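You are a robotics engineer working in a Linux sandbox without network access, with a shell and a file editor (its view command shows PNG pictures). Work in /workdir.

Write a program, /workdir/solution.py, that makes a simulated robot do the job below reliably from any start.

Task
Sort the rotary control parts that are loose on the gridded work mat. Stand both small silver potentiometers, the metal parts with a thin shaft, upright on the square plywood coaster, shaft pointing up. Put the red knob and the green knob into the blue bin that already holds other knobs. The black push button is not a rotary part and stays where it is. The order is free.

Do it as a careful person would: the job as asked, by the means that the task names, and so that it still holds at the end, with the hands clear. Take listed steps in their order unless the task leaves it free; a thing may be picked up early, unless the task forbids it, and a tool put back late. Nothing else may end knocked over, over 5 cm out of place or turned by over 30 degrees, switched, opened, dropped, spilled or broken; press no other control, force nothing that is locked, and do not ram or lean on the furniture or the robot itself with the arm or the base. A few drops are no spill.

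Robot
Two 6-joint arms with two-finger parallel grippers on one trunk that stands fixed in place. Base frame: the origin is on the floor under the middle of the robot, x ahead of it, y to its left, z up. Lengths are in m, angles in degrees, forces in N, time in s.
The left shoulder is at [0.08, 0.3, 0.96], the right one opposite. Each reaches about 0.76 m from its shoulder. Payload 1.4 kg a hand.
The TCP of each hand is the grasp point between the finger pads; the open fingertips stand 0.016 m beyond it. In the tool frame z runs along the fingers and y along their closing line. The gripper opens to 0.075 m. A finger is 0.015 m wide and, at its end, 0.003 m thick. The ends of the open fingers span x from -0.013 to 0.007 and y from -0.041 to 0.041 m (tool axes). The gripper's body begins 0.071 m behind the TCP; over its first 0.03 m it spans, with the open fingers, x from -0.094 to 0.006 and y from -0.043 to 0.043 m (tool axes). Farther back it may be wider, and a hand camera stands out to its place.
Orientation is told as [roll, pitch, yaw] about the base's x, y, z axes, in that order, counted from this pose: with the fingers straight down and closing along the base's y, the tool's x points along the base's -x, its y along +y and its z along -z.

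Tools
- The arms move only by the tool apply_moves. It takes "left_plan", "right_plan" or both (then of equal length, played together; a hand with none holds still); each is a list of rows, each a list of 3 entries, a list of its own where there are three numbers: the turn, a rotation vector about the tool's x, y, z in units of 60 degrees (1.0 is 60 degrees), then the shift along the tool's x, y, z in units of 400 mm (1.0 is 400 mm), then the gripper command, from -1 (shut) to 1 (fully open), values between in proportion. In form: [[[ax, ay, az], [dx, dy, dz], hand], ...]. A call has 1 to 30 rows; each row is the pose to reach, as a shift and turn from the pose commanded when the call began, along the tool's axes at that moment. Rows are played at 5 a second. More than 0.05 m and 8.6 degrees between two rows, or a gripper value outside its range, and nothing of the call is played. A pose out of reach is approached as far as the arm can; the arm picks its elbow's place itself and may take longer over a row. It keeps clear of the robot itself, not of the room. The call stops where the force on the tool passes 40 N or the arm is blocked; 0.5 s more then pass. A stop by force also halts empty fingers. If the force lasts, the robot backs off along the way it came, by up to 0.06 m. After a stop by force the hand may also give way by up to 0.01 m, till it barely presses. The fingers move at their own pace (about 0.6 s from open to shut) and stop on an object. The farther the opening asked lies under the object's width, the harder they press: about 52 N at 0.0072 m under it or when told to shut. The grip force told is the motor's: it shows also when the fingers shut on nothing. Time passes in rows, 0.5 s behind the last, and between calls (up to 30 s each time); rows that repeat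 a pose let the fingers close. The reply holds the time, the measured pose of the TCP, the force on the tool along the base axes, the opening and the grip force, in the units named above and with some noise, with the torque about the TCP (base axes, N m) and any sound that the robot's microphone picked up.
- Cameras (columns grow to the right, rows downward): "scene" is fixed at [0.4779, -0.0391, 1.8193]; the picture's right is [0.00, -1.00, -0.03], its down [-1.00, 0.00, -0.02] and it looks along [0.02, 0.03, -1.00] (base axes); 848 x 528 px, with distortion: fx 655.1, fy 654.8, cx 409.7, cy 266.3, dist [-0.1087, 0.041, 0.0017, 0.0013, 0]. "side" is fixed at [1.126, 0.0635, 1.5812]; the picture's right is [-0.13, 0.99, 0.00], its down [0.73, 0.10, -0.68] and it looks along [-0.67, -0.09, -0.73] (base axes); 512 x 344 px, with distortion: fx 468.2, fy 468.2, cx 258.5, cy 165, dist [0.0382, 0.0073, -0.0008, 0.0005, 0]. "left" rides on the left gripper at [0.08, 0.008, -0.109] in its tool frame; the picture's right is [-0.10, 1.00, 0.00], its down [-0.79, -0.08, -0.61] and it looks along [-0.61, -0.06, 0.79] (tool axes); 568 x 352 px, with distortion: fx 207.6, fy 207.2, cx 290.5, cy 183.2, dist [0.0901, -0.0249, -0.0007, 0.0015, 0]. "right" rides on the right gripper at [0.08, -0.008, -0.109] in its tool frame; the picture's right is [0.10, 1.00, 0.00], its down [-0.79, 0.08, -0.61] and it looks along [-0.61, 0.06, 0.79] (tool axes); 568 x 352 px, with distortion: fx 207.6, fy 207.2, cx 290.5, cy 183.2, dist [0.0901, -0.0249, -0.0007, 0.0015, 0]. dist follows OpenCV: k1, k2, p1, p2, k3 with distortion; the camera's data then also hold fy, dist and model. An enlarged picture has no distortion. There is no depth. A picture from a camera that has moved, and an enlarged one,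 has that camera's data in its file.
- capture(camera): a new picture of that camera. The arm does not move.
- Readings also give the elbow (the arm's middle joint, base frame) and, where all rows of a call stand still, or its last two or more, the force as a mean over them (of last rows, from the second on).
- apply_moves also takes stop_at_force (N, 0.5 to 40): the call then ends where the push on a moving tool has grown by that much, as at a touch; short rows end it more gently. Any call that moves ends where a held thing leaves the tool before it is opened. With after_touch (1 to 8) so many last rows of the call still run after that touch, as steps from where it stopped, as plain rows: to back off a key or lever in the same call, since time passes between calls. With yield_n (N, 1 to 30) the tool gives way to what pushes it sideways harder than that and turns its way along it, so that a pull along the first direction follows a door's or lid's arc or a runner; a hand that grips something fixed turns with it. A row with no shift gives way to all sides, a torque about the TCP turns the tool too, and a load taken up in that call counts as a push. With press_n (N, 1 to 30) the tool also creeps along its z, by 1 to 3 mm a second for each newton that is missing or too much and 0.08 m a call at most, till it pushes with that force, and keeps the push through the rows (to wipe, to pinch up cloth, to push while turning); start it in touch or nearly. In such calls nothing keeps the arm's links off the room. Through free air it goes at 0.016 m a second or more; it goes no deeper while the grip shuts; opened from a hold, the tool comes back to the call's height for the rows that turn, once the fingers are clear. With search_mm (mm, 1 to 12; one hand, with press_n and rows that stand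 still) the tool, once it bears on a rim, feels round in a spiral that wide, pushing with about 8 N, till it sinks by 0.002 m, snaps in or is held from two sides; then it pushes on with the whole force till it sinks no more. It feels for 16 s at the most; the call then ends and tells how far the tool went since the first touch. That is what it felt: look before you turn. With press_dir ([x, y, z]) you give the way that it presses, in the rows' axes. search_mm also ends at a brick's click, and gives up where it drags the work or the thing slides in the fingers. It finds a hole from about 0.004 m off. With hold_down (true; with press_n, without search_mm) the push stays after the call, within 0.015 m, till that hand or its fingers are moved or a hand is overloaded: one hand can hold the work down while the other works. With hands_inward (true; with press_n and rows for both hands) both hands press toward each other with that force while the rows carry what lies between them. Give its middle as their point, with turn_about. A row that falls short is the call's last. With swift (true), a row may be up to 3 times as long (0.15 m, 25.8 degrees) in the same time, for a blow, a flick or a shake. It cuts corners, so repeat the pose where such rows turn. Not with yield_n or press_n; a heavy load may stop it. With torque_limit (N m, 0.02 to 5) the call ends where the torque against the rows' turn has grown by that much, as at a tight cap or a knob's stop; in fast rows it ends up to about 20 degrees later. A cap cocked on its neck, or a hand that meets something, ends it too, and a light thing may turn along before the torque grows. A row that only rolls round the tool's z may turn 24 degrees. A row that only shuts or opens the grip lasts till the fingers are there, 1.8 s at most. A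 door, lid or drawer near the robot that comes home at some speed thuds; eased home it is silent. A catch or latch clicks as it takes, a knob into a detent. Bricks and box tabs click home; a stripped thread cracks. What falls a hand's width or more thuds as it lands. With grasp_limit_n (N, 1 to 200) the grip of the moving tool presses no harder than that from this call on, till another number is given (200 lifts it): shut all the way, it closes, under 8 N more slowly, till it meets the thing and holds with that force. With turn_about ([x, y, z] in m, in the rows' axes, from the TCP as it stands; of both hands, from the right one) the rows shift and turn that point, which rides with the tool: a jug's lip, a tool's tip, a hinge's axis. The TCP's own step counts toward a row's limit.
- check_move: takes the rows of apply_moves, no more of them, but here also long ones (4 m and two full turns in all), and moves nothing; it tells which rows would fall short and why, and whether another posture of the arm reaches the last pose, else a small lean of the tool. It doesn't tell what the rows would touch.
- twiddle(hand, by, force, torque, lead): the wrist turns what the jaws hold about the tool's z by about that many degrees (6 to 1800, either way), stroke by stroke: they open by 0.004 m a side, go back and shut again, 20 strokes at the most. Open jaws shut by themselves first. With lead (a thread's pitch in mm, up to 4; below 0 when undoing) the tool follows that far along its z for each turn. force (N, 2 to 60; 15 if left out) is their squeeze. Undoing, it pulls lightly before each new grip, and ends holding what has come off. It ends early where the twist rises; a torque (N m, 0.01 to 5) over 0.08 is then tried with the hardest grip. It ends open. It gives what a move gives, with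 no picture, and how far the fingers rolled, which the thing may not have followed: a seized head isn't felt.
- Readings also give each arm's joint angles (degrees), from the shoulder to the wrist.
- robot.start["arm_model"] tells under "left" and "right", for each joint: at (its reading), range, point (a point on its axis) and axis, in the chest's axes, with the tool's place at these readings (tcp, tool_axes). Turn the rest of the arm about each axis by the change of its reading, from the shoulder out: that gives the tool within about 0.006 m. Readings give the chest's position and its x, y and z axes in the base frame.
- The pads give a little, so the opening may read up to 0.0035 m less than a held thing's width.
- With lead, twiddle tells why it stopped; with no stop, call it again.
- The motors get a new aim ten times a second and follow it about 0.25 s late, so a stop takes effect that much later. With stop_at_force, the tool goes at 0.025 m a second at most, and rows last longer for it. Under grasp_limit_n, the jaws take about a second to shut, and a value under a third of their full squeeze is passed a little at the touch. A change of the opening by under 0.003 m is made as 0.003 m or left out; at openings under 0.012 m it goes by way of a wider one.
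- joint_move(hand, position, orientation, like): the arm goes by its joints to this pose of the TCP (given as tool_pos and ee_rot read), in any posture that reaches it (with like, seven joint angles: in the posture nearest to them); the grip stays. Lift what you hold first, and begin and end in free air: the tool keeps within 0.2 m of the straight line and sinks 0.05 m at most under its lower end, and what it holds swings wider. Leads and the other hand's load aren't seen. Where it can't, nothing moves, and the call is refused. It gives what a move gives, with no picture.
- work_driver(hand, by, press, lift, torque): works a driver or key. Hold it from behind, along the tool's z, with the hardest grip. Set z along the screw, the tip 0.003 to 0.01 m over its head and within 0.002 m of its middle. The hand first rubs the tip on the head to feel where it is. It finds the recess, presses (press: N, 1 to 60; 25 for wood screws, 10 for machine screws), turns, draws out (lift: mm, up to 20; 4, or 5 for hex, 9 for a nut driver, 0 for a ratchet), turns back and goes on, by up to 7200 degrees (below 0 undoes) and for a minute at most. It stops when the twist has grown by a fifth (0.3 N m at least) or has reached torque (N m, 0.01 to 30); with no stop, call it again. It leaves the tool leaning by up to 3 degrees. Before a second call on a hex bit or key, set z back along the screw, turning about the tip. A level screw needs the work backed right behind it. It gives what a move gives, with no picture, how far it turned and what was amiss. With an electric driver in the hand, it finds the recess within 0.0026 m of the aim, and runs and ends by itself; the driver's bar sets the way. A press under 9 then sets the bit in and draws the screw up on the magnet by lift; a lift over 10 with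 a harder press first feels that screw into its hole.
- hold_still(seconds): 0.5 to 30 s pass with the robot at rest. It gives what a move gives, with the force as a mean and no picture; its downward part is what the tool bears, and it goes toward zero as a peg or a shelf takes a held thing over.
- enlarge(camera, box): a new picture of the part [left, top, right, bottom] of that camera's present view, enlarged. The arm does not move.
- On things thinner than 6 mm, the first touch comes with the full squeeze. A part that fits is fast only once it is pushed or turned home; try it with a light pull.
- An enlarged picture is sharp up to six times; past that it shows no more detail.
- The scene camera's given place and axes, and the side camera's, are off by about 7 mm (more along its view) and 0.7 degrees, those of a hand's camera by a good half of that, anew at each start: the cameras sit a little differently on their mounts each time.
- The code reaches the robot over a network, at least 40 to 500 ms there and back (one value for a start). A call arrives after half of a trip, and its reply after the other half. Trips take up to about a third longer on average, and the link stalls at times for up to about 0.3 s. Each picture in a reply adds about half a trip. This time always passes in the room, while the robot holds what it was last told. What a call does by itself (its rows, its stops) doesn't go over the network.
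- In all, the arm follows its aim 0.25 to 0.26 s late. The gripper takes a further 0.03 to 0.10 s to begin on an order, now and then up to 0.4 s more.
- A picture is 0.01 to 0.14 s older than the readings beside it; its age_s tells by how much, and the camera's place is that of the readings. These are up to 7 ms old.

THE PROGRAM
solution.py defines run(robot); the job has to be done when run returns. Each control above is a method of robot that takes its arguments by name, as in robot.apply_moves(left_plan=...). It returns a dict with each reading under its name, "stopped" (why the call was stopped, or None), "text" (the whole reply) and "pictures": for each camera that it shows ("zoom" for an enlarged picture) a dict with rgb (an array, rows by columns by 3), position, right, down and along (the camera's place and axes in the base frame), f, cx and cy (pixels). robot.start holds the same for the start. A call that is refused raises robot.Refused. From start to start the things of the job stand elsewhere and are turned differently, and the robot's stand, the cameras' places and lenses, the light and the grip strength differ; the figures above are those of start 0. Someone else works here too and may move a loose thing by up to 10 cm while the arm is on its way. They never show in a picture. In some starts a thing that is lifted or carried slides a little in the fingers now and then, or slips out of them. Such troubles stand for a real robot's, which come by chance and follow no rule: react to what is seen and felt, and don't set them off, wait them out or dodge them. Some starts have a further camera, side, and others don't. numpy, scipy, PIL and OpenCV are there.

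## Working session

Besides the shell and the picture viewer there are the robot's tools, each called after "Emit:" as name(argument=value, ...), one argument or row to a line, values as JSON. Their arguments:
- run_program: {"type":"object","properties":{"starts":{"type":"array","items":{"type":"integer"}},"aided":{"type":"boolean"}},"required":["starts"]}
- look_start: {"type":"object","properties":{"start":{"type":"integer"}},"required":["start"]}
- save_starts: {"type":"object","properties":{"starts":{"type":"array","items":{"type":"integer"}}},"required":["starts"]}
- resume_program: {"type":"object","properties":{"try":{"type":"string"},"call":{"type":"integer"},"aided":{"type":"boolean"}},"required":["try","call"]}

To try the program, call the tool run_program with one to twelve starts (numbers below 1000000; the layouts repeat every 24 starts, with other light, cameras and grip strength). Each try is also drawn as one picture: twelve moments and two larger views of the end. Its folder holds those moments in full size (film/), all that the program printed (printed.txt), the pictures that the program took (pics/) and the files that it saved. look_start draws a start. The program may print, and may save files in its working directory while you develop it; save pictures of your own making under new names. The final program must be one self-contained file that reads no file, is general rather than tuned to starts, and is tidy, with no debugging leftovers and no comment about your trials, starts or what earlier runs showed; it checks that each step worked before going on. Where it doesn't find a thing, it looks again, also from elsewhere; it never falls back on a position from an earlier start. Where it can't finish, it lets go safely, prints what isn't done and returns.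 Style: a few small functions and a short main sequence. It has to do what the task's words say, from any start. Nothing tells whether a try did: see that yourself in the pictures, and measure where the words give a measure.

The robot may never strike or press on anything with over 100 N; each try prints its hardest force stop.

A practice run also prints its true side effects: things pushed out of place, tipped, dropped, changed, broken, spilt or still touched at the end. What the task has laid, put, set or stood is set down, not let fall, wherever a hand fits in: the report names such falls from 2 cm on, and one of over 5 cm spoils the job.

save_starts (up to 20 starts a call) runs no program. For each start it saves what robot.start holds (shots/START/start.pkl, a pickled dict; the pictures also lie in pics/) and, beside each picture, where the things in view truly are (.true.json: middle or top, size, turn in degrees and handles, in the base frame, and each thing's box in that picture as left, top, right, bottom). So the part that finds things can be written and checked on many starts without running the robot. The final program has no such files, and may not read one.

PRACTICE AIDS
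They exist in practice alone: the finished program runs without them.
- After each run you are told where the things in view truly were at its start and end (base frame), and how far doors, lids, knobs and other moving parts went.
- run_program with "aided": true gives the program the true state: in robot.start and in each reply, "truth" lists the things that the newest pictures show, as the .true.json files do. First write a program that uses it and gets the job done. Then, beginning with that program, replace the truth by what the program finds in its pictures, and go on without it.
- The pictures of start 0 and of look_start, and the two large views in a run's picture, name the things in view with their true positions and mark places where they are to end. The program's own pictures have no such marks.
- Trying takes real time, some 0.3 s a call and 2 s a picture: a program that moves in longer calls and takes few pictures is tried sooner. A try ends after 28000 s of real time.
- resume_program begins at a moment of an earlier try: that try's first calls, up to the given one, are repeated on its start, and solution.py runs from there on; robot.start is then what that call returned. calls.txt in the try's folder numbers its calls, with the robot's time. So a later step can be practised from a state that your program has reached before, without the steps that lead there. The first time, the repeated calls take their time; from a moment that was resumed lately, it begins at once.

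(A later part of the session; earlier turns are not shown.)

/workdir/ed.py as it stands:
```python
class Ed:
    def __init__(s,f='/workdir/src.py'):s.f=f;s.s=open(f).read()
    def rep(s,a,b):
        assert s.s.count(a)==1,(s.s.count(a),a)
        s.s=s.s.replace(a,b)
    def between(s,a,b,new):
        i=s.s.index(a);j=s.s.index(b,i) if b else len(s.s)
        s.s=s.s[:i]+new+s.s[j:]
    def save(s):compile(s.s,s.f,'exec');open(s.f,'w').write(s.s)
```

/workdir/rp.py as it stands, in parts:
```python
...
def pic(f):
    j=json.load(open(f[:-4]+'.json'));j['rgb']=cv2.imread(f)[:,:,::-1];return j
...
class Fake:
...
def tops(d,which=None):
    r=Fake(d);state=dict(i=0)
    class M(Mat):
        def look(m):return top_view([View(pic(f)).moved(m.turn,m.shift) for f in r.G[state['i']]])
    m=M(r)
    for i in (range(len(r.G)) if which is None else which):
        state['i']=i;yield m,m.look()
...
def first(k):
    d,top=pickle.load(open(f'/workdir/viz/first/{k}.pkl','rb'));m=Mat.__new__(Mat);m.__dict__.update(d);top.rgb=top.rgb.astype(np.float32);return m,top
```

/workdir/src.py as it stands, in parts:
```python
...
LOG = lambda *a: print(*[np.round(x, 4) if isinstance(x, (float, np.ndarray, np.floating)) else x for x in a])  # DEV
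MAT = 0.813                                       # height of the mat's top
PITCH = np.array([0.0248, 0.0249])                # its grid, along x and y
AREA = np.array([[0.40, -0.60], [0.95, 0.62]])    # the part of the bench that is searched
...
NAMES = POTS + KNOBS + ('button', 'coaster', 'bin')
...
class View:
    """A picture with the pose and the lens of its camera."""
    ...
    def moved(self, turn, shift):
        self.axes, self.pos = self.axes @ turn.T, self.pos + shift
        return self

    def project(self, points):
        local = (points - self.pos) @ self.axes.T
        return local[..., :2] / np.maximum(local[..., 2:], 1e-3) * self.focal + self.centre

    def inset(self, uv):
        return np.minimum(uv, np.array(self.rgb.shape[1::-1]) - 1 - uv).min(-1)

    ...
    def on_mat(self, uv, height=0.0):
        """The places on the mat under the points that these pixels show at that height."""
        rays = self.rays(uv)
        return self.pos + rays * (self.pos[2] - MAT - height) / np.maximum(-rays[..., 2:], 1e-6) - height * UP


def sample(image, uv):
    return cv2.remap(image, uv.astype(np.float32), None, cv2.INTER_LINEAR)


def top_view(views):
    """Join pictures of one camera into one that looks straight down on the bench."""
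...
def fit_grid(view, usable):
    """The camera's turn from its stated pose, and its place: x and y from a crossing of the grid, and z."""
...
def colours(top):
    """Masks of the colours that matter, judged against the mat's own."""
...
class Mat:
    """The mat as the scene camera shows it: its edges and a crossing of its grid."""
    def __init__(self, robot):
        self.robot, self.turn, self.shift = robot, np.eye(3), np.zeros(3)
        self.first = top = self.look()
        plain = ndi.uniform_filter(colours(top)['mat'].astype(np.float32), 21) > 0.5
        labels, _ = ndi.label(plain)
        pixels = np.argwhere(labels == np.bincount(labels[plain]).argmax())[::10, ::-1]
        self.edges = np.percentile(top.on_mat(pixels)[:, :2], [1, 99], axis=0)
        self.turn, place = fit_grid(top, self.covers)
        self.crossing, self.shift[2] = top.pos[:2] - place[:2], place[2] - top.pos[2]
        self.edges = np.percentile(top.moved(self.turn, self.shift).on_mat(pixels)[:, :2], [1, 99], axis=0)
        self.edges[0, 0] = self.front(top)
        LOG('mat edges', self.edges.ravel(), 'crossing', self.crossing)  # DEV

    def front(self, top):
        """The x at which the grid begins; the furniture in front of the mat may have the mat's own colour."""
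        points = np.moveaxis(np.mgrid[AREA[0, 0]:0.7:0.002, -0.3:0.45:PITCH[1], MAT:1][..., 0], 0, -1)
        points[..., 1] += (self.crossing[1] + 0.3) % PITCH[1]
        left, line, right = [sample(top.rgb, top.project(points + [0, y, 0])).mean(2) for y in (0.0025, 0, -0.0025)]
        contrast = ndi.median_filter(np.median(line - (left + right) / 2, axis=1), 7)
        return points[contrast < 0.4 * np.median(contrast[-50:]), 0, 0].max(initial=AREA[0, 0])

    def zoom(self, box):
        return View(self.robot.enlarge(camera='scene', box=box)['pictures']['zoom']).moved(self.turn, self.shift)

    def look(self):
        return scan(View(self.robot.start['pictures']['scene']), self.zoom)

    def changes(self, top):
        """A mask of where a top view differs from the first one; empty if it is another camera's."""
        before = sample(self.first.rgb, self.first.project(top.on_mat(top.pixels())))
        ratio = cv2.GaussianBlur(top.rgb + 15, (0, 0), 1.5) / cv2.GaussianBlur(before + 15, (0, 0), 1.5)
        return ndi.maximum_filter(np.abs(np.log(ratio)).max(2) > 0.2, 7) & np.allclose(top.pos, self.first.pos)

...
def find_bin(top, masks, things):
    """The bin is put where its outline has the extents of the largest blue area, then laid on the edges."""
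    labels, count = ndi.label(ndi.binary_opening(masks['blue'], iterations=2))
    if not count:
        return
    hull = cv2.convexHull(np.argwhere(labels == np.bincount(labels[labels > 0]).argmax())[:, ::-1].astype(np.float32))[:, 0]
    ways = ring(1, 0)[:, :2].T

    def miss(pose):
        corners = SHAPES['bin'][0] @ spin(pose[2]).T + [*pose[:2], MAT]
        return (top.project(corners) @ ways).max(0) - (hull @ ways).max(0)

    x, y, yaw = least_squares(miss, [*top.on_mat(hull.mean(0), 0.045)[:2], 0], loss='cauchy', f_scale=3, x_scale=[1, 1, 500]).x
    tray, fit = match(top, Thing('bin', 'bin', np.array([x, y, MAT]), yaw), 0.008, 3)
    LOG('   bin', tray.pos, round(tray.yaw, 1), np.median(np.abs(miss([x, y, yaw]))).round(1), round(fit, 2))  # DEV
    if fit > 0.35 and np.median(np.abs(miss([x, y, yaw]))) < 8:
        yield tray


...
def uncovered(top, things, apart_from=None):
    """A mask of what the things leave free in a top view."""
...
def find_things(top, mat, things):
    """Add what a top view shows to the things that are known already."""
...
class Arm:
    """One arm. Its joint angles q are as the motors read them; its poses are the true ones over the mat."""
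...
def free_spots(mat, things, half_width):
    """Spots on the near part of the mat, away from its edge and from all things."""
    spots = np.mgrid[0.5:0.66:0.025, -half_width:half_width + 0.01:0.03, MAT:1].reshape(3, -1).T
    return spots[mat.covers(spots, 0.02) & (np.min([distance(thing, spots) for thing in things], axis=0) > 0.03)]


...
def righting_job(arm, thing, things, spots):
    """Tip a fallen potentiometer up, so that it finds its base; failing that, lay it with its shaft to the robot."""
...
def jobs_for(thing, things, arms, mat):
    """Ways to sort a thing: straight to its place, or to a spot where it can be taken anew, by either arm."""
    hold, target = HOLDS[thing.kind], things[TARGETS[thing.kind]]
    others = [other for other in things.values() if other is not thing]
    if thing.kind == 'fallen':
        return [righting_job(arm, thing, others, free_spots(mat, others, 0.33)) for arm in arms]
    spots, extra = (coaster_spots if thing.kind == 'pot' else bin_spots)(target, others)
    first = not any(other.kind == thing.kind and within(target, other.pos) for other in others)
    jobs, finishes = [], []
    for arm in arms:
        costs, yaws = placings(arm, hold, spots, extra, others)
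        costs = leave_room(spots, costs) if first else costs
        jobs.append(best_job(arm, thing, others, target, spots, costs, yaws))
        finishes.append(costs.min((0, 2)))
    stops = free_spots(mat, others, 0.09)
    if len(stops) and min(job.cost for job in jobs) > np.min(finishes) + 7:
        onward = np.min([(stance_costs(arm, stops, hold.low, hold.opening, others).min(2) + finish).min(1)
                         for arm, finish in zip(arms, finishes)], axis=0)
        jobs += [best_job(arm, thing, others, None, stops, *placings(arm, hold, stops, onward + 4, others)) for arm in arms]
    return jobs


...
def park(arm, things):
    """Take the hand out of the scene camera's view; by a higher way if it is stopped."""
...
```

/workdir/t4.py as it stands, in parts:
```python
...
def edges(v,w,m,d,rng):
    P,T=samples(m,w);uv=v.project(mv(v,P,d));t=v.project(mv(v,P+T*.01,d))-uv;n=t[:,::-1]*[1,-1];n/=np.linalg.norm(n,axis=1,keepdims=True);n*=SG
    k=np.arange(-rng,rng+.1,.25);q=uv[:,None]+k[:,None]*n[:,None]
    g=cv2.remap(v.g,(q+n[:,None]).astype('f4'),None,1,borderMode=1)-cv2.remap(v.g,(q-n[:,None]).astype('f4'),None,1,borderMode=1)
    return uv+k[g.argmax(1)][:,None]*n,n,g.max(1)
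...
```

View /workdir/viz/z.png

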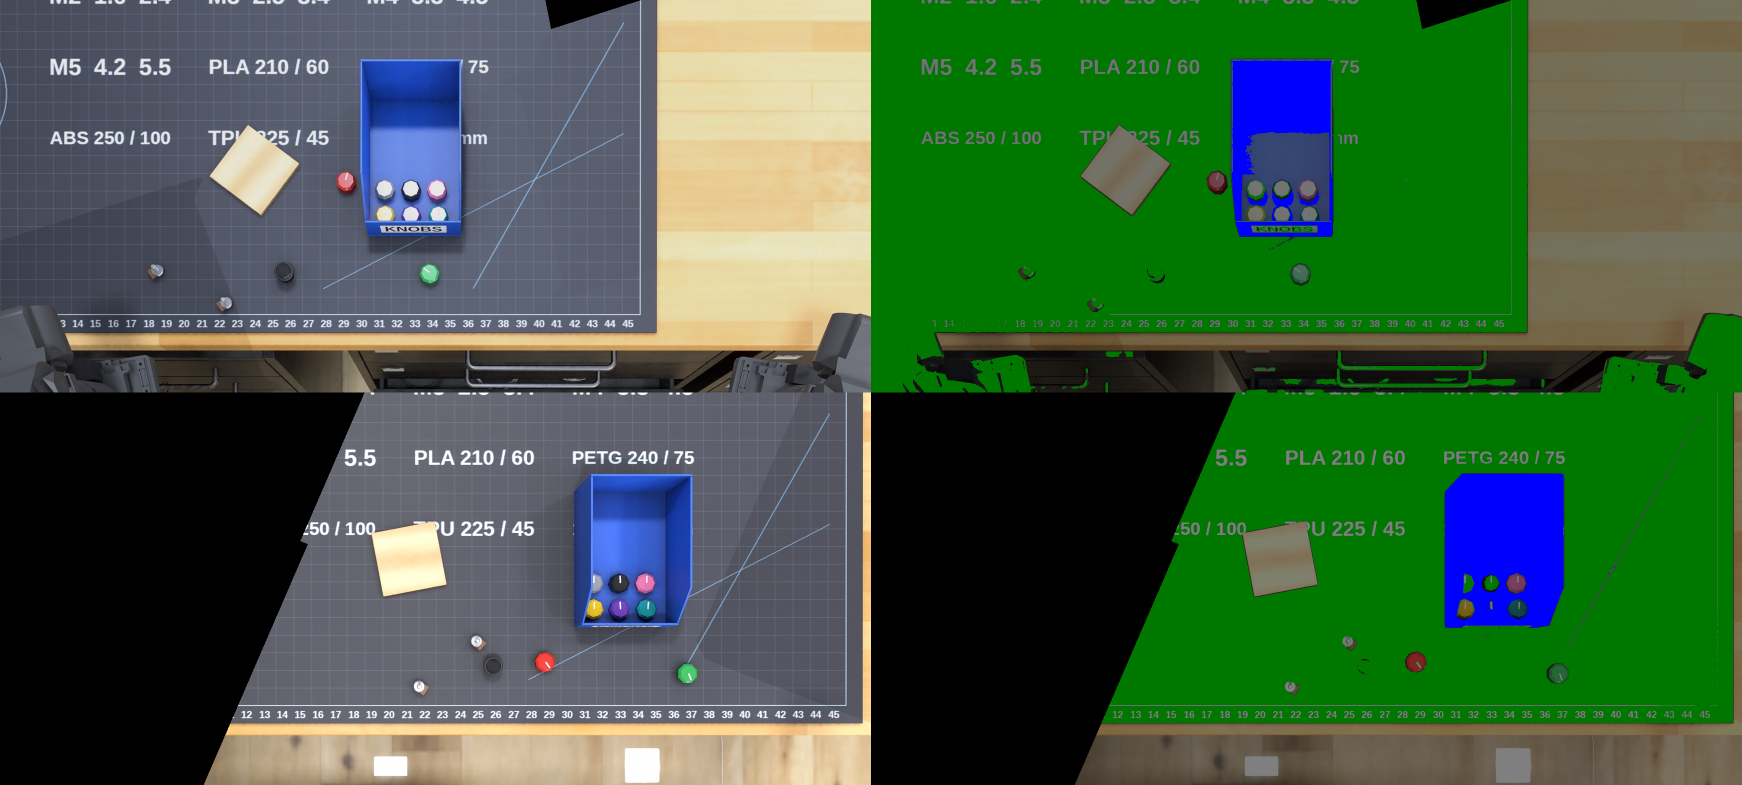

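```bash
cd /workdir && cat > t21.py <<'E'
from rp import *
rows={}
for f in glob.glob('shots/*/pics/000_scene.json')+glob.glob('runs/*/pics/000_scene.json'):
    d=f.split('/')[1]; st=int(d.split('start')[-1])
    j=json.load(open(f)); rows[st]=(j,f)
for st,(j,f) in sorted(rows.items()):
    im=cv2.imread(f[:-5]+'.png'); j['rgb']=im[:,:,::-1]; v=View(j)
    g=np.mgrid[0.5:0.81:0.02,-0.35:0.46:0.02,MAT:1].reshape(3,-1).T
    print(st,np.round(j['position'],2),'along',np.round(j['along'],2),'right',np.round(j['right'],2),round(j['f']),im.shape[:2],'cover',(v.inset(v.project(g))>0).mean().round(2))
E
python t21.py
```

```text
0 [ 0.48 -0.04  1.82] along [ 0.02  0.03 -1.  ] right [ 0.   -1.   -0.03] 655 (528, 848) cover 1.0
1 [0.28 0.01 1.76] along [ 0.29 -0.01 -0.96] right [-0.03 -1.    0.  ] 641 (528, 848) cover 1.0
2 [ 0.56 -0.1   1.77] along [-0.02  0.21 -0.98] right [1.   0.08 0.  ] 655 (528, 848) cover 0.88
3 [0.47 0.2  1.81] along [ 0.01 -0.27 -0.96] right [-1.   -0.05  0.  ] 655 (528, 848) cover 0.82
4 [0.27 0.1  1.74] along [ 0.3  -0.12 -0.95] right [-0.36 -0.93  0.  ] 655 (528, 848) cover 1.0
5 [0.83 0.04 1.89] along [-0.3   0.12 -0.95] right [0.36 0.93 0.  ] 611 (528, 848) cover 0.99
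6 [ 0.37 -0.27  1.73] along [ 0.16  0.44 -0.88] right [ 0.94 -0.34  0.  ] 572 (528, 848) cover 0.95
7 [0.24 0.14 1.71] along [ 0.3  -0.12 -0.95] right [-0.37 -0.93  0.  ] 625 (528, 848) cover 1.0
8 [ 0.42 -0.17  1.81] along [ 0.18  0.19 -0.97] right [ 0.73 -0.68  0.  ] 553 (528, 848) cover 1.0
9 [ 0.66 -0.2   1.79] along [-0.14  0.37 -0.92] right [0.94 0.35 0.  ] 586 (528, 848) cover 0.83
10 [ 0.7  -0.13  1.79] along [-0.18  0.25 -0.95] right [0.81 0.59 0.  ] 527 (528, 848) cover 0.96
11 [ 0.56 -0.2   1.81] along [-0.05  0.15 -0.99] right [0.96 0.29 0.  ] 521 (528, 848) cover 1.0
12 [0.44 0.14 1.78] along [ 0.13 -0.17 -0.98] right [-0.8 -0.6  0. ] 579 (528, 848) cover 1.0
13 [ 0.5  -0.17  1.78] along [ 0.04  0.22 -0.97] right [ 0.99 -0.17  0.  ] 655 (528, 848) cover 0.98
14 [ 0.61 -0.07  1.85] along [-0.06 -0.   -1.  ] right [-0.07  1.    0.  ] 651 (528, 848) cover 1.0
15 [ 0.72 -0.08  1.77] along [-0.18  0.15 -0.97] right [0.64 0.77 0.  ] 561 (528, 848) cover 0.99
16 [0.31 0.17 1.73] along [ 0.19 -0.2  -0.96] right [-0.72 -0.7   0.  ] 561 (528, 848) cover 1.0
17 [ 0.73 -0.13  1.77] along [-0.18  0.15 -0.97] right [0.65 0.76 0.  ] 512 (528, 848) cover 1.0
18 [0.42 0.05 1.82] along [ 0.09 -0.03 -1.  ] right [-0.28 -0.96  0.  ] 575 (528, 848) cover 1.0
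19 [0.62 0.1  1.83] along [-0.12  0.08 -0.99] right [0.56 0.83 0.  ] 524 (528, 848) cover 0.97
20 [0.48 0.19 1.83] along [ 0.04 -0.3  -0.95] right [-0.99 -0.15  0.  ] 588 (528, 848) cover 0.84
21 [0.52 0.18 1.78] along [ 0.02 -0.14 -0.99] right [-0.99 -0.15  0.  ] 553 (528, 848) cover 1.0
22 [ 0.25 -0.11  1.71] along [ 0.35  0.19 -0.92] right [ 0.48 -0.88  0.  ] 520 (528, 848) cover 1.0
23 [0.42 0.16 1.78] along [ 0.12 -0.24 -0.96] right [-0.89 -0.45  0.  ] 499 (528, 848) cover 1.0
24 [0.48 0.31 1.76] along [ 0.01 -0.37 -0.93] right [-1.   -0.03  0.  ] 507 (528, 848) cover 0.93
25 [0.44 0.04 1.8 ] along [ 0.08  0.04 -1.  ] right [ 0.41 -0.91  0.  ] 496 (528, 848) cover 1.0
26 [0.6  0.08 1.77] along [-0.07  0.   -1.  ] right [0. 1. 0.] 550 (528, 848) cover 1.0
27 [ 0.52 -0.09  1.83] along [-0.03  0.04 -1.  ] right [0.83 0.55 0.  ] 530 (528, 848) cover 1.0
28 [ 0.67 -0.19  1.75] along [-0.17  0.2  -0.97] right [0.75 0.66 0.  ] 518 (528, 848) cover 1.0
29 [0.58 0.34 1.92] along [-0.09 -0.24 -0.97] right [-0.94  0.34  0.  ] 596 (528, 848) cover 1.0
30 [ 0.41 -0.05  1.78] along [ 0.09  0.16 -0.98] right [ 0.86 -0.51  0.  ] 512 (528, 848) cover 1.0
31 [ 0.54 -0.14  1.76] along [-0.03  0.2  -0.98] right [0.99 0.16 0.  ] 655 (528, 848) cover 0.91
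32 [0.4  0.22 1.79] along [ 0.18 -0.27 -0.95] right [-0.84 -0.54  0.  ] 655 (528, 848) cover 0.95
33 [0.9  0.13 1.78] along [-0.35 -0.01 -0.94] right [-0.02  1.    0.  ] 644 (528, 848) cover 1.0
34 [0.84 0.11 1.77] along [-0.32  0.04 -0.94] right [0.12 0.99 0.  ] 603 (528, 848) cover 1.0
35 [0.29 0.09 1.78] along [ 0.2  -0.19 -0.96] right [-0.69 -0.72  0.  ] 528 (528, 848) cover 1.0
36 [ 0.63 -0.01  1.79] along [-0.08  0.02 -1.  ] right [0.26 0.97 0.  ] 623 (528, 848) cover 1.0
37 [ 0.77 -0.01  1.77] along [-0.3  -0.04 -0.95] right [-0.13  0.99  0.  ] 608 (528, 848) cover 1.0
38 [ 0.33 -0.06  1.81] along [ 0.26  0.04 -0.96] right [ 0.16 -0.99  0.  ] 655 (528, 848) cover 1.0
39 [0.62 0.12 1.79] along [-0.17 -0.02 -0.99] right [-0.14  0.99  0.  ] 604 (528, 848) cover 1.0
50 [0.4  0.18 1.73] along [ 0.17 -0.11 -0.98] right [-0.56 -0.83  0.  ] 570 (528, 848) cover 1.0
53 [0.73 0.   1.91] along [-0.24  0.14 -0.96] right [0.51 0.86 0.  ] 565 (528, 848) cover 0.97
54 [ 0.49 -0.04  1.79] along [-0.    0.19 -0.98] right [1.   0.01 0.  ] 560 (528, 848) cover 0.9
57 [0.33 0.11 1.79] along [ 0.3  -0.03 -0.95] right [-0.1 -1.   0. ] 655 (528, 848) cover 1.0
58 [0.5  0.14 2.17] along [ 0.02 -0.01 -1.  ] right [ 0.   -1.    0.01] 655 (528, 848) cover 1.0
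59 [ 0.5  -0.08  1.82] along [ 0.02 -0.06 -1.  ] right [-0.97 -0.26  0.  ] 549 (528, 848) cover 0.89
62 [ 0.62 -0.09  1.84] along [-0.07  0.03 -1.  ] right [0.37 0.93 0.  ] 536 (528, 848) cover 1.0
63 [ 0.56 -0.03  1.8 ] along [-0.06  0.08 -0.99] right [0.79 0.61 0.  ] 565 (528, 848) cover 0.97
67 [0.48 0.33 1.79] along [ 0.07 -0.22 -0.97] right [-0.96 -0.29  0.  ] 648 (528, 848) cover 0.97
69 [0.24 0.03 1.72] along [ 0.4   0.01 -0.92] right [ 0.03 -1.    0.  ] 655 (528, 848) cover 1.0
70 [ 0.48 -0.16  1.75] along [ 0.07  0.31 -0.95] right [ 0.98 -0.21  0.  ] 655 (528, 848) cover 0.86
71 [0.52 0.07 1.81] along [ 0.03 -0.14 -0.99] right [-0.98 -0.18  0.  ] 479 (528, 848) cover 1.0
98 [ 0.26 -0.06  1.71] along [ 0.39  0.12 -0.91] right [ 0.31 -0.95  0.  ] 533 (528, 848) cover 1.0
101 [0.47 0.36 1.92] along [ 0.05 -0.25 -0.97] right [-0.98 -0.2   0.  ] 642 (528, 848) cover 1.0
105 [0.9  0.16 1.77] along [-0.36 -0.04 -0.93] right [-0.1  1.   0. ] 649 (528, 848) cover 1.0
106 [0.45 0.21 1.81] along [ 0.11 -0.12 -0.99] right [-0.72 -0.69  0.  ] 655 (528, 848) cover 0.99
110 [ 0.31 -0.17  1.79] along [ 0.27  0.15 -0.95] right [ 0.49 -0.87  0.  ] 570 (528, 848) cover 1.0
119 [0.67 0.22 1.77] along [-0.18 -0.31 -0.93] right [-0.86  0.51  0.  ] 495 (528, 848) cover 0.88
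121 [0.48 0.15 1.79] along [ 0.05 -0.14 -0.99] right [-0.94 -0.35  0.  ] 602 (528, 848) cover 1.0
122 [0.5  0.11 1.77] along [ 0.06 -0.02 -1.  ] right [-0.35 -0.94  0.  ] 537 (528, 848) cover 1.0
127 [ 0.26 -0.03  1.73] along [ 0.34  0.06 -0.94] right [ 0.16 -0.99  0.  ] 536 (528, 848) cover 1.0
128 [ 0.79 -0.2   1.77] along [-0.21  0.2  -0.96] right [0.69 0.73 0.  ] 525 (528, 848) cover 1.0
129 [0.43 0.26 1.79] along [ 0.17 -0.21 -0.96] right [-0.78 -0.63  0.  ] 650 (528, 848) cover 1.0
133 [ 0.14 -0.03  2.08] along [ 0.33  0.03 -0.94] right [ 0.1 -1.   0. ] 655 (528, 848) cover 1.0
134 [ 0.4  -0.15  1.82] along [ 0.18  0.11 -0.98] right [ 0.53 -0.85  0.  ] 559 (528, 848) cover 1.0
135 [0.54 0.16 1.79] along [-0.06 -0.08 -1.  ] right [-0.8  0.6  0. ] 497 (528, 848) cover 1.0
136 [ 0.34 -0.09  1.76] along [ 0.18  0.12 -0.98] right [ 0.55 -0.84  0.  ] 612 (528, 848) cover 1.0
137 [ 0.51 -0.21  1.78] along [ 0.02  0.29 -0.96] right [ 1.   -0.07  0.  ] 588 (528, 848) cover 0.98
139 [ 0.56 -0.09  1.82] along [-0.07  0.28 -0.96] right [0.97 0.25 0.  ] 611 (528, 848) cover 0.79
141 [0.27 0.15 1.73] along [ 0.32 -0.1  -0.94] right [-0.29 -0.96  0.  ] 655 (528, 848) cover 1.0
144 [ 0.43 -0.01  1.82] along [ 0.09 -0.   -1.  ] right [-0. -1.  0.] 655 (528, 848) cover 1.0
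145 [ 0.28 -0.08  1.76] along [ 0.3   0.14 -0.94] right [ 0.43 -0.9   0.  ] 522 (528, 848) cover 1.0
150 [0.45 0.33 1.74] along [ 0.02 -0.3  -0.95] right [-1.   -0.07  0.  ] 578 (528, 848) cover 0.99
240 [0.74 0.18 1.78] along [-0.29 -0.23 -0.93] right [-0.62  0.78  0.  ] 562 (528, 848) cover 0.88
243 [ 0.5  -0.25  1.8 ] along [ 0.02  0.25 -0.97] right [ 1.   -0.08  0.  ] 655 (528, 848) cover 1.0
244 [0.26 0.12 1.74] along [ 0.3  -0.14 -0.94] right [-0.41 -0.91  0.  ] 655 (528, 848) cover 1.0
245 [ 0.18 -0.02  1.87] along [ 0.36  0.12 -0.93] right [ 0.31 -0.95  0.  ] 655 (528, 848) cover 1.0
246 [ 0.47 -0.27  2.11] along [ 0.04  0.32 -0.95] right [ 0.99 -0.13  0.  ] 655 (528, 848) cover 0.99
250 [0.84 0.07 1.77] along [-0.32  0.08 -0.95] right [0.23 0.97 0.  ] 577 (528, 848) cover 1.0
251 [0.56 0.06 1.82] along [-0.09 -0.2  -0.97] right [-0.92  0.39  0.  ] 639 (528, 848) cover 0.68
252 [0.81 0.14 1.74] along [-0.32 -0.16 -0.93] right [-0.45  0.89  0.  ] 487 (528, 848) cover 1.0
258 [0.26 0.12 1.78] along [ 0.27 -0.13 -0.95] right [-0.42 -0.91  0.  ] 572 (528, 848) cover 1.0
260 [0.43 0.03 1.85] along [ 0.09 -0.1  -0.99] right [-0.72 -0.69  0.  ] 574 (528, 848) cover 1.0
262 [ 0.24 -0.03  1.72] along [ 0.4   0.06 -0.91] right [ 0.14 -0.99  0.  ] 655 (528, 848) cover 1.0
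263 [0.34 0.06 1.78] along [ 0.2  -0.14 -0.97] right [-0.59 -0.81  0.  ] 591 (528, 848) cover 1.0
```

```bash
cd /workdir && grep -v "^    move\|route cost" runs/023_start251/printed.txt | cut -c1-220 | head -120
```

```text
    grid [2767  624] 0.98 turn [ 1.12  0.35 -0.05] h 1.0079
mat edges [ 0.698  -0.5656  0.9371  0.2453] crossing [0.5612 0.0584]
   bin [ 0.7164 -0.248   0.813 ] -0.0 1.6 0.7
   coaster [0.7167 0.0479 0.813 ] 11 0.84 0.72
   red [ 0.5728 -0.1407  0.813 ] 0.94 0.55
   green [ 0.5568 -0.3394  0.813 ] 0.95 0.52
   pots []
   fallen [0.9451 0.6406 0.813 ] 0 0.0
   fallen [0.9451 0.6406 0.813 ] 0 0.0
   button [ 0.7593 -0.0039  0.813 ] [0.34, 0.23]
    fingers [ 1.  -4.5  3.2] [0.49 0.55] 2.1227
    grid [162 135] 0.99 turn [0.05 2.   0.3 ] h 0.1833
    cell [0. 0. 0.] 1 [0.62 0.28 0.2 ]
Looking again: the things are not clear in the picture.
    fingers [0.1 0.  0.3] [0.48 0.61] 1.3064
    grid [146 115] 1.0 turn [0.82 2.13 0.64] h 0.1795
    cell [0. 0. 0.] 3 [1.36 0.5  0.45]
    locate: camera [ 5.3  8.5 -6.1] tcp [  3.4  10.7 -11. ] dq [ 0.9  0.8  0.7  0.7 -0.  -0.2] [5.6 0.8 1.8]
    fingers [ 6.1 -0.2 -1.2] [0.47 0.42] 0.5062
    grid [148 148] 1.0 turn [-0.66  0.66 -0.49] h 0.1865
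    cell [0. 0. 0.] 2 [1.17 0.6  0.39]
    locate: camera [ 9.4  5.7 -1.4] tcp [ 8.9  4.  -2.9] dq [ 0.2  0.6  0.1  0.1 -0.8 -0.4] [9.7 3.9 3.3]
   bin [ 0.7164 -0.248   0.813 ] -0.0 1.4 0.71
   coaster [0.7169 0.0473 0.813 ] 11 0.84 0.73
   red [ 0.5729 -0.1407  0.813 ] 0.95 0.54
   green [ 0.5566 -0.3395  0.813 ] 0.95 0.53
   pots []
   fallen [ 0.9465 -0.3403  0.813 ] 90 0.59
   fallen [ 0.9465 -0.2785  0.813 ] 90 0.56
   button [ 0.759  -0.0039  0.813 ] [0.33, 0.23]
SEARCH for ['button']
    grid [ 97 132] 1.0 turn [-0.27 -0.25 -0.16] h 0.1896
    cell [0. 0. 0.] 4 [0.84 0.51 0.43]
    locate: camera [ 0.9 -1.5  1.5] tcp [ 1.  -2.1  2.2] dq [ 0.6  0.8  0.6  0.6 -0.2 -0.1] [6.5 1.6 2.2]
   bin [ 0.7721 -0.2514  0.813 ] -1.0 151.6 0.07
   coaster [0.718  0.0466 0.813 ] 11 0.89 0.64
   red [0.9266 0.6014 0.813 ] 0.0 0.07
   green [0.9266 0.6014 0.813 ] 0.0 0.07
   pots []
   button [ 0.8282 -0.0326  0.813 ] [0.42, 0.16]
SEARCH for ['button']
    grid [149 212] 1.0 turn [0.01 0.14 0.1 ] h 0.1878
    cell [0. 0. 0.] 4 [1.18 0.6  0.58]
    locate: camera [-0.1  1.6  0.3] tcp [-0.3  1.8 -0. ] dq [ 0.4  0.6  0.2  0.2 -0.8 -0.4] [10.1  4.3  3.7]
   bin [ 0.6772 -0.2484  0.813 ] 0.0 50.6 0.19
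   coaster [0.7173 0.0478 0.813 ] 10 0.88 0.57
   red [0.9224 0.5859 0.813 ] 0.0 0.17
   green [0.9224 0.5859 0.813 ] 0.0 0.17
   pots []
   button [0.8309 0.1855 0.813 ] [0.43, 0.12]
SEARCH for ['button']
    grid [ 85 102] 0.99 turn [-0.07  0.32 -0.5 ] h 0.1865
    cell [0. 0. 0.] 5 [1.51 0.68 0.47]
    locate: camera [ 0.4  3.8 -0.2] tcp [-0.2  2.7 -0.8] dq [ 0.9  0.7  0.7  0.8 -0.7 -0.6] [6.6 2.6 2.2]
   bin [ 0.7194 -0.254   0.813 ] -0.1 41.7 0.3
   coaster [0.717  0.0471 0.813 ] 11 0.88 0.64
   red [ 0.5665 -0.1383  0.813 ] 0.77 0.32
   green [0.919  0.5891 0.813 ] 0.0 0.0
   pots []
   button [ 0.821  -0.0394  0.813 ] [0.45, 0.18]
SEARCH for ['button']
    grid [ 75 192] 0.93 turn [-0.08  0.11  0.34] h 0.189
    cell [0. 0. 0.] 4 [0.97 0.36 0.31]
    locate: camera [ 1.1 -2.3  0.4] tcp [ 0.8 -1.7  0.1] dq [ 0.1  0.6  0.2  0.2 -0.6  0.1] [10.6  4.7  4. ]
   bin [ 0.7213 -0.2496  0.813 ] 1.1 27.8 0.16
   coaster [0.7162 0.0476 0.813 ] 11 0.88 0.58
   red [0.922 0.591 0.813] 0.0 0.05
   green [0.922 0.591 0.813] 0.0 0.05
   pots [(0.8406, 0.1196, 0.813, 0.8, 0.25)]
   button [0.8202 0.1889 0.813 ] [0.45, 0.19]
SEARCH for ['button']
    grid [106  98] 1.0 turn [-0.08 -0.47  0.46] h 0.1878
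    cell [0. 0. 0.] 3 [0.54 0.48 0.48]
    locate: camera [-2.4 -5.7  1.8] tcp [-1.8 -4.8  2.8] dq [ 0.7  0.3  0.6  0.8 -0.4 -0. ] [ 4.6 -0.4  0.4]
   coaster [0.717  0.0469 0.813 ] 10 0.88 0.57
   red [0.9223 0.598  0.813 ] 0.0 0.09
   green [0.9223 0.598  0.813 ] 0.0 0.09
   pots []
   button [ 0.826 -0.024  0.813] [0.41, 0.15]
SEARCH for ['button']
    grid [229 328] 1.0 turn [ 0.28 -0.34 -0.45] h 0.1876
    cell [0. 0. 0.] 3 [0.5  0.44 0.35]
    locate: camera [-0.8  1.1 -1.6] tcp [-0.4  0.5 -0.8] dq [ 0.3  0.5  0.1 -0.  -0.6 -0.6] [9.  3.2 2.3]
   bin [ 0.7174 -0.2486  0.813 ] 0.4 2.9 0.43
   coaster [0.7565 0.0282 0.813 ] 0 0.36 0.22
   red [0.9208 0.566  0.813 ] 0.0 0.0
   green [0.9208 0.566  0.813 ] 0.0 0.0
   pots []
   button [ 0.7366 -0.0384  0.813 ] [0.36, 0.22]
Traceback (most recent call last):
  File "solution.py", line 1033, in run
    job = arms and next_job(things, arms, mat)
                   ~~~~~~~~^^^^^^^^^^^^^^^^^^^
  File "solution.py", line 1018, in next_job
    jobs = [job for thing in ready for job in jobs_for(thing, things, arms, mat) if np.isfinite(job.cost)]
                                              ~~~~~~~~^^^^^^^^^^^^^^^^^^^^^^^^^^
  File "solution.py", line 812, in jobs_for
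    return [righting_job(arm, thing, others, free_spots(mat, others, 0.33)) for arm in arms]
            ~~~~~~~~~~~~^^^^^^^^^^^^^^^^^^^^^^^^^^^^^^^^^^^^^^^^^^^^^^^^^^^
  File "solution.py", line 795, in righting_job
    places = stance_costs(arm, spots, hold.low, hold.loose, things, tilts, yaws).reshape(len(spots), -1)
ValueError: cannot reshape array of size 0 into shape (0,newaxis)
```

```bash
cd /workdir && cat > p1.py <<'E'
from ed import Ed
e=Ed()
e.rep('''    def inset(self, uv):''','''    def shows(self, points):
        """Whether points are in the picture, and well away from its blank parts."""
        filled = ndi.minimum_filter(self.rgb.max(2) > 0, 15, mode='constant')
        return sample(filled.astype(np.float32), self.project(points)) > 0.5

    def inset(self, uv):''')
e.between('''        self.first = top = self.look()''','''    def zoom(self, box):''','''        self.first = top = self.look()
        plain = ndi.uniform_filter(colours(top)['mat'].astype(np.float32), 21) > 0.5
        labels, _ = ndi.label(plain)
        pixels = np.argwhere(labels == np.bincount(labels[plain]).argmax())[::10, ::-1]
        self.edges = np.percentile(top.on_mat(pixels)[:, :2], [1, 99], axis=0)
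        self.turn, place = fit_grid(top, self.covers)
        self.crossing, self.shift[2] = top.pos[:2] - place[:2], place[2] - top.pos[2]
        self.edges = np.percentile(top.moved(self.turn, self.shift).on_mat(pixels)[:, :2], [1, 99], axis=0)
        self.edges[0, 0] = self.front(top)
        places = top.on_mat(top.pixels())
        other = top.shows(places) & ~plain & (places[..., 0] > self.edges[0, 0])
        for side, way in enumerate((-1, 1)):   # the mat goes on where nothing else is seen beside it
            if other[np.abs(places[..., 1] - self.edges[side, 1] - 0.03 * way) < 0.01].sum() < 2000:
                self.edges[side, 1] = AREA[side, 1]
        LOG('mat edges', self.edges.ravel(), 'crossing', self.crossing)  # DEV

    def front(self, top):
        """The x at which the grid begins; the furniture in front of the mat may have the mat's own colour."""
        lines = self.crossing[1] + PITCH[1] * np.arange(*np.ceil((self.edges[:, 1] - self.crossing[1]) / PITCH[1]))
        points = np.stack(np.meshgrid(np.arange(AREA[0, 0], 0.7, 0.002), lines, MAT, indexing='ij'), -1)[:, :, 0]
        left, line, right = [sample(top.rgb, top.project(points + [0, y, 0])).mean(2) for y in (0.0025, 0, -0.0025)]
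        contrast = np.ma.median(np.ma.array(line - (left + right) / 2, mask=~top.shows(points)), axis=1).filled(0)
        return points[np.cumsum(contrast - 0.4 * np.percentile(contrast, 70)).argmin(), 0, 0]

''')
e.rep('''        before = sample(self.first.rgb, self.first.project(top.on_mat(top.pixels())))
        ratio = cv2.GaussianBlur(top.rgb + 15, (0, 0), 1.5) / cv2.GaussianBlur(before + 15, (0, 0), 1.5)
        return ndi.maximum_filter(np.abs(np.log(ratio)).max(2) > 0.2, 7) & np.allclose(top.pos, self.first.pos)''',
'''        places = top.on_mat(top.pixels())
        before = sample(self.first.rgb, self.first.project(places))
        ratio = cv2.GaussianBlur(top.rgb + 15, (0, 0), 1.5) / cv2.GaussianBlur(before + 15, (0, 0), 1.5)
        both = self.first.shows(places) & top.shows(places) & np.allclose(top.pos, self.first.pos)
        return ndi.maximum_filter(np.abs(np.log(ratio)).max(2) > 0.2, 7) & both''')
e.rep('''    labels, count = ndi.label(ndi.binary_opening(masks['blue'], iterations=2))
    if not count:
        return
    hull = cv2.convexHull(np.argwhere(labels == np.bincount(labels[labels > 0]).argmax())[:, ::-1].astype(np.float32))[:, 0]
''','''    blue = ndi.binary_opening(masks['blue'], iterations=2)
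    if not blue.any():
        return
    labels = blue * ndi.label(ndi.maximum_filter(blue, 61))[0]   # glare may part the area
    hull = cv2.convexHull(np.argwhere(labels == np.bincount(labels[blue]).argmax())[:, ::-1].astype(np.float32))[:, 0]
''')
e.rep('''    if thing.kind == 'fallen':
        return [righting_job(arm, thing, others, free_spots(mat, others, 0.33)) for arm in arms]
    spots, extra = (coaster_spots if thing.kind == 'pot' else bin_spots)(target, others)
''','''    if thing.kind == 'fallen':
        spots = free_spots(mat, others, 0.33)
        return [righting_job(arm, thing, others, spots) for arm in arms if len(spots)]
    spots, extra = (coaster_spots if thing.kind == 'pot' else bin_spots)(target, others)
    if not len(spots):
        return []
''')
e.save()
E
python p1.py && cat build.py && cat > e8.py <<'E'
def run(robot):
    arms = [Arm(robot, hand) for hand in ('left', 'right')]
    for arm in arms:
        park(arm, [])
    mat = Mat(robot)
    things = find_things(mat.first, mat, {})
    print('MISSING', [n for n in NAMES if n not in things])
    pickle.dump(robot.start.get('truth'), open('truth.pkl', 'wb'))
    LOG(' ' * 3000)
E
cat > t22.py <<'E'
from rp import *
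import sys
for d in sorted(glob.glob(f'runs/{sys.argv[1]}*')):
    print(d)
    for m,top in tops(d,[0]):
        th=find_things(m.first,m,{})
        print('MISSING',[n for n in NAMES if n not in th])
E
time python t22.py 023
```

```text
import sys,re
mode=sys.argv[1] if len(sys.argv)>1 else 'dev'
s=open('/workdir/src.py').read()
if mode=='final':s=''.join(l for l in s.splitlines(True) if not l.rstrip().endswith('# DEV'))
for extra in sys.argv[2:]:s+='\n\n'+open(extra).read()
compile(s,'solution.py','exec');open('/workdir/solution.py','w').write(s);print(len(s.splitlines()),'lines')
runs/023_start240
    grid [ 849 1059] 0.86 turn [ 0.3  -0.02 -0.45] h 0.9526
mat edges [ 0.508  -0.5389  0.9382  0.62  ] crossing [0.7549 0.1725]
   bin [ 0.7119 -0.2086  0.813 ] 0.1 1.8 0.68
   coaster [0.6271 0.2501 0.813 ] -41 1.0 0.8
   red [ 0.5404 -0.163   0.813 ] 0.95 0.55
   green [ 0.5602 -0.2632  0.813 ] 0.94 0.5
   pots [(0.5627, 0.0117, 0.813, 0.94, 0.57), (0.609, 0.1619, 0.813, 0.91, 0.55)]
   button [ 0.5624 -0.0292  0.813 ] [0.72, 0.51]
MISSING []
runs/023_start243
    grid [1544 1833] 0.99 turn [ 0.27 -0.27 -0.3 ] h 0.98
mat edges [ 0.504  -0.6     0.9511  0.62  ] crossing [ 0.5044 -0.2604]
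   bin [ 0.7088 -0.243   0.813 ] -0.0 1.6 0.74
   coaster [0.6625 0.1048 0.813 ] 30 1.0 0.69
   red [ 0.6677 -0.1008  0.813 ] 0.95 0.57
   green [ 0.5622 -0.1706  0.813 ] 0.96 0.48
   pots [(0.5338, 0.0487, 0.813, 0.92, 0.49), (0.6181, -0.0686, 0.813, 0.92, 0.48)]
   button [ 0.5594 -0.0633  0.813 ] [0.68, 0.48]
MISSING []
runs/023_start244
    grid [2725  808] 1.0 turn [ 0.68 -0.68  0.15] h 0.9234
mat edges [ 0.5    -0.4836  0.9623  0.62  ] crossing [0.2773 0.1253]
   bin [ 0.7054 -0.1566  0.813 ] -0.1 2.6 0.62
   coaster [0.705  0.2494 0.813 ] -37 0.96 0.62
   red [ 0.5623 -0.0372  0.813 ] 0.93 0.57
   green [ 0.5233 -0.2013  0.813 ] 0.95 0.53
   pots [(0.6436, 0.026, 0.813, 0.92, 0.45), (0.6687, 0.0788, 0.813, 0.9, 0.47)]
   button [0.5557 0.0231 0.813 ] [0.67, 0.51]
MISSING []
runs/023_start245
    grid [2685  979] 0.99 turn [-0.36 -0.69 -0.55] h 1.039
mat edges [ 0.51   -0.2904  0.9504  0.62  ] crossing [ 0.1869 -0.0271]
   bin [0.7136 0.0399 0.813 ] -0.2 4.0 0.65
   coaster [0.7103 0.2628 0.813 ] -37 0.97 0.62
   red [0.6929 0.1346 0.813 ] 0.62 0.56
   green [0.5642 0.019  0.813 ] 0.92 0.5
   pots [(0.5695, 0.3977, 0.813, 0.94, 0.42), (0.5244, 0.3018, 0.813, 0.93, 0.42)]
   button [0.5639 0.2188 0.813 ] [0.67, 0.45]
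MISSING []
runs/023_start246
    grid [526 770] 0.79 turn [-0.54  0.32  0.76] h 1.2748
mat edges [ 0.486  -0.6     0.9249  0.62  ] crossing [ 0.4598 -0.2711]
   bin [ 0.6897 -0.1295  0.813 ] 0.1 1.8 0.67
   coaster [0.5203 0.2046 0.813 ] -31 0.99 0.68
   red [ 0.5119 -0.0049  0.813 ] 0.94 0.56
   green [ 0.5555 -0.1076  0.813 ] 0.95 0.49
   pots [(0.6088, 0.0738, 0.813, 0.96, 0.54), (0.5418, 0.3383, 0.813, 0.94, 0.41)]
   button [0.5399 0.0502 0.813 ] [0.65, 0.49]
MISSING []
runs/023_start250
    grid [1486 1855] 0.95 turn [-0.49  0.17  0.36] h 0.9579
mat edges [ 0.496  -0.3766  0.9366  0.62  ] crossing [0.844  0.0581]
   bin [ 0.702  -0.0492  0.813 ] -0.1 1.4 0.68
   coaster [0.7208 0.3541 0.813 ] 23 0.98 0.71
   red [0.6891 0.0556 0.813 ] 0.94 0.56
   green [ 0.5564 -0.0671  0.813 ] 0.94 0.5
   pots [(0.5184, 0.3836, 0.813, 0.94, 0.44), (0.5691, 0.1697, 0.813, 0.93, 0.52)]
   button [0.5523 0.1312 0.813 ] [0.76, 0.52]
MISSING []
runs/023_start251
    grid [2767  624] 0.98 turn [ 1.12  0.35 -0.05] h 1.0079
mat edges [ 0.512  -0.6     0.9371  0.62  ] crossing [0.5612 0.0584]
   bin [ 0.7164 -0.248   0.813 ] -0.0 1.6 0.7
   coaster [0.7165 0.0481 0.813 ] 11 0.95 0.73
   red [ 0.5728 -0.1407  0.813 ] 0.94 0.55
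   green [ 0.5568 -0.3394  0.813 ] 0.95 0.52
   pots [(0.5388, 0.0337, 0.813, 0.94, 0.52), (0.6022, -0.0467, 0.813, 0.93, 0.46)]
   button [ 0.5663 -0.0682  0.813 ] [0.72, 0.52]
MISSING []
runs/023_start252
    grid [3149  646] 0.96 turn [-0.15 -0.15  0.34] h 0.921
mat edges [ 0.502  -0.5138  0.9458  0.62  ] crossing [0.7996 0.1471]
   bin [ 0.7073 -0.1849  0.813 ] 0.0 1.5 0.7
   coaster [0.735  0.2708 0.813 ] 2 0.99 0.75
   red [0.6062 0.0386 0.813 ] 0.64 0.55
   green [ 0.5608 -0.2646  0.813 ] 0.95 0.5
   pots [(0.6332, 0.1985, 0.813, 0.97, 0.58), (0.6622, 0.0633, 0.813, 0.92, 0.56)]
   button [ 0.5567 -0.0046  0.813 ] [0.72, 0.49]
MISSING []
runs/023_start258
    grid [1021 1388] 0.92 turn [-0.14 -0.46 -0.06] h 0.9634
mat edges [ 0.5    -0.5569  0.9571  0.5871] crossing [0.2763 0.1263]
   bin [ 0.7051 -0.2302  0.813 ] -0.3 2.1 0.6
   coaster [0.6805 0.2444 0.813 ] -32 0.94 0.65
   red [ 0.6934 -0.0791  0.813 ] 0.64 0.55
   green [ 0.5387 -0.1873  0.813 ] 0.95 0.51
   pots [(0.5424, 0.2366, 0.813, 0.93, 0.48), (0.5665, 0.0433, 0.813, 0.92, 0.44)]
   button [ 0.5532 -0.0489  0.813 ] [0.66, 0.42]
MISSING []
runs/023_start260
    grid [2620 1083] 0.97 turn [-0.84  0.04  0.49] h 1.0417
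mat edges [ 0.502  -0.6     0.9456  0.5381] crossing [0.4266 0.028 ]
   bin [ 0.7053 -0.279   0.813 ] -0.2 1.8 0.64
   coaster [0.7078 0.1744 0.813 ] -38 0.99 0.64
   red [ 0.6753 -0.1459  0.813 ] 0.95 0.57
   green [ 0.5487 -0.3077  0.813 ] 0.96 0.53
   pots [(0.5962, 0.1272, 0.813, 0.93, 0.49), (0.5244, 0.0075, 0.813, 0.93, 0.49)]
   button [ 0.5564 -0.0989  0.813 ] [0.7, 0.5]
MISSING []
runs/023_start262
    grid [1617 1965] 0.99 turn [ 0.06  0.09 -0.23] h 0.8996
mat edges [ 0.472  -0.4542  0.9416  0.62  ] crossing [ 0.2489 -0.0185]
   bin [ 0.6766 -0.1258  0.813 ] -0.1 2.5 0.61
   coaster [0.706  0.2471 0.813 ] -22 0.99 0.68
   red [0.6327 0.1013 0.813 ] 0.92 0.53
   green [0.6097 0.0031 0.813 ] 0.57 0.53
   pots [(0.5561, 0.1733, 0.813, 0.96, 0.51), (0.6981, 0.1337, 0.813, 0.93, 0.4)]
   button [0.5255 0.0532 0.813 ] [0.68, 0.47]
MISSING []
runs/023_start263
    grid [1825 1932] 0.99 turn [-0.01 -0.34  0.43] h 0.9586
mat edges [ 0.5    -0.6     0.9466  0.5677] crossing [0.3517 0.061 ]
   bin [ 0.7047 -0.2454  0.813 ] -0.4 2.4 0.57
   coaster [0.7667 0.1605 0.813 ] -30 0.96 0.66
   red [ 0.6282 -0.1348  0.813 ] 0.95 0.56
   green [ 0.541  -0.3216  0.813 ] 0.96 0.49
   pots [(0.6459, 0.214, 0.813, 0.96, 0.5), (0.5399, -0.023, 0.813, 0.92, 0.42)]
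   button [ 0.5559 -0.0661  0.813 ] [0.71, 0.53]
MISSING []
real	1m36.329s
user	1m36.122s
sys	0m4.053s
```

```bash
cd /workdir && cat > t23.py <<'E'
from rp import *
from multiprocessing import Pool
rows={}
for f in glob.glob('shots/*/pics/000_scene.json')+glob.glob('runs/*/pics/000_scene.json'):
    d=f.split('/')[1]; st=int(d.split('start')[-1]); rows[st]=f
def one(st):
    out=[]
    src.LOG=lambda *a: out.append(a)
    top=top_view([View(pic(rows[st][:-5]+'.png'))])
    M=colours(top); b=list(find_bin(top,M,{}))
    small=cv2.resize(top.rgb,None,fx=1/8,fy=1/8,interpolation=cv2.INTER_AREA); mat=np.median(small[small.min(2)>0],axis=0)
    rgb=cv2.GaussianBlur(top.rgb,(0,0),0.8)/mat+0.1
    ratio=rgb[...,2]/np.maximum(rgb[...,0],rgb[...,1])
    inside=~uncovered(top,b) if b else M['blue']
    ins=ndi.binary_erosion(inside,iterations=12)
    outs=~ndi.binary_dilation(inside,iterations=12)
    er=ndi.minimum_filter(ratio,5)
    return st,bool(b),out[0][3],round(float(out[0][4]),2),np.percentile(ratio[ins],[15,30,50]).round(2),er[outs].max().round(2),mat.round()
with Pool(8) as p:
    R=p.map(one,sorted(rows))
for r in sorted(R,key=lambda r:r[4][1])[:14]:print(*r)
print('outside max',sorted([(r[5],r[0]) for r in R])[-10:])
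print('fail',[r[:4] for r in R if not r[1]]); print('resid',sorted([(r[2],r[0]) for r in R])[-6:]);print('fit',sorted([(r[3],r[0]) for r in R])[:6])
E
nproc; time python t23.py
```

```text
2
245 True 1.5 0.55 [1.27 1.41 1.45] 1.05 [ 89.  94. 110.]
127 True 4.4 0.5 [1.36 1.51 1.58] 1.04 [ 98.  98. 105.]
29 True 2.3 0.53 [1.4  1.52 1.63] 1.03 [124. 137. 151.]
8 True 3.7 0.48 [1.36 1.53 1.59] 1.05 [ 98. 105. 118.]
98 True 3.2 0.52 [1.36 1.53 1.64] 1.05 [ 96. 101. 111.]
22 True 1.2 0.59 [1.38 1.54 1.62] 1.04 [83. 85. 94.]
31 True 4.6 0.55 [1.46 1.54 1.58] 1.04 [ 98. 104. 115.]
5 True 1.0 0.57 [1.36 1.55 1.64] 1.06 [84. 86. 91.]
57 True 4.2 0.48 [1.42 1.55 1.61] 1.06 [83. 86. 91.]
63 True 1.2 0.61 [1.43 1.55 1.59] 1.04 [ 97. 101. 104.]
6 True 0.6 0.56 [1.43 1.56 1.65] 1.05 [79. 82. 91.]
69 True 1.8 0.54 [1.44 1.56 1.68] 1.06 [ 74.  89. 105.]
139 True 4.0 0.55 [1.45 1.56 1.61] 1.04 [103. 100. 103.]
10 True 0.6 0.61 [1.4  1.58 1.64] 1.06 [107. 100. 103.]
outside max [(1.06, 62), (1.06, 69), (1.06, 128), (1.06, 141), (1.06, 145), (1.06, 243), (1.06, 246), (1.06, 258), (1.12, 251), (1.23, 23)]
fail [(23, False, 4.8, 0.35)]
resid [(4.4, 101), (4.4, 127), (4.6, 31), (4.7, 50), (4.8, 23), (5.8, 144)]
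fit [(0.35, 23), (0.42, 144), (0.43, 35), (0.43, 50), (0.44, 4), (0.44, 129)]
real	0m52.299s
user	1m35.833s
sys	0m4.836s
```

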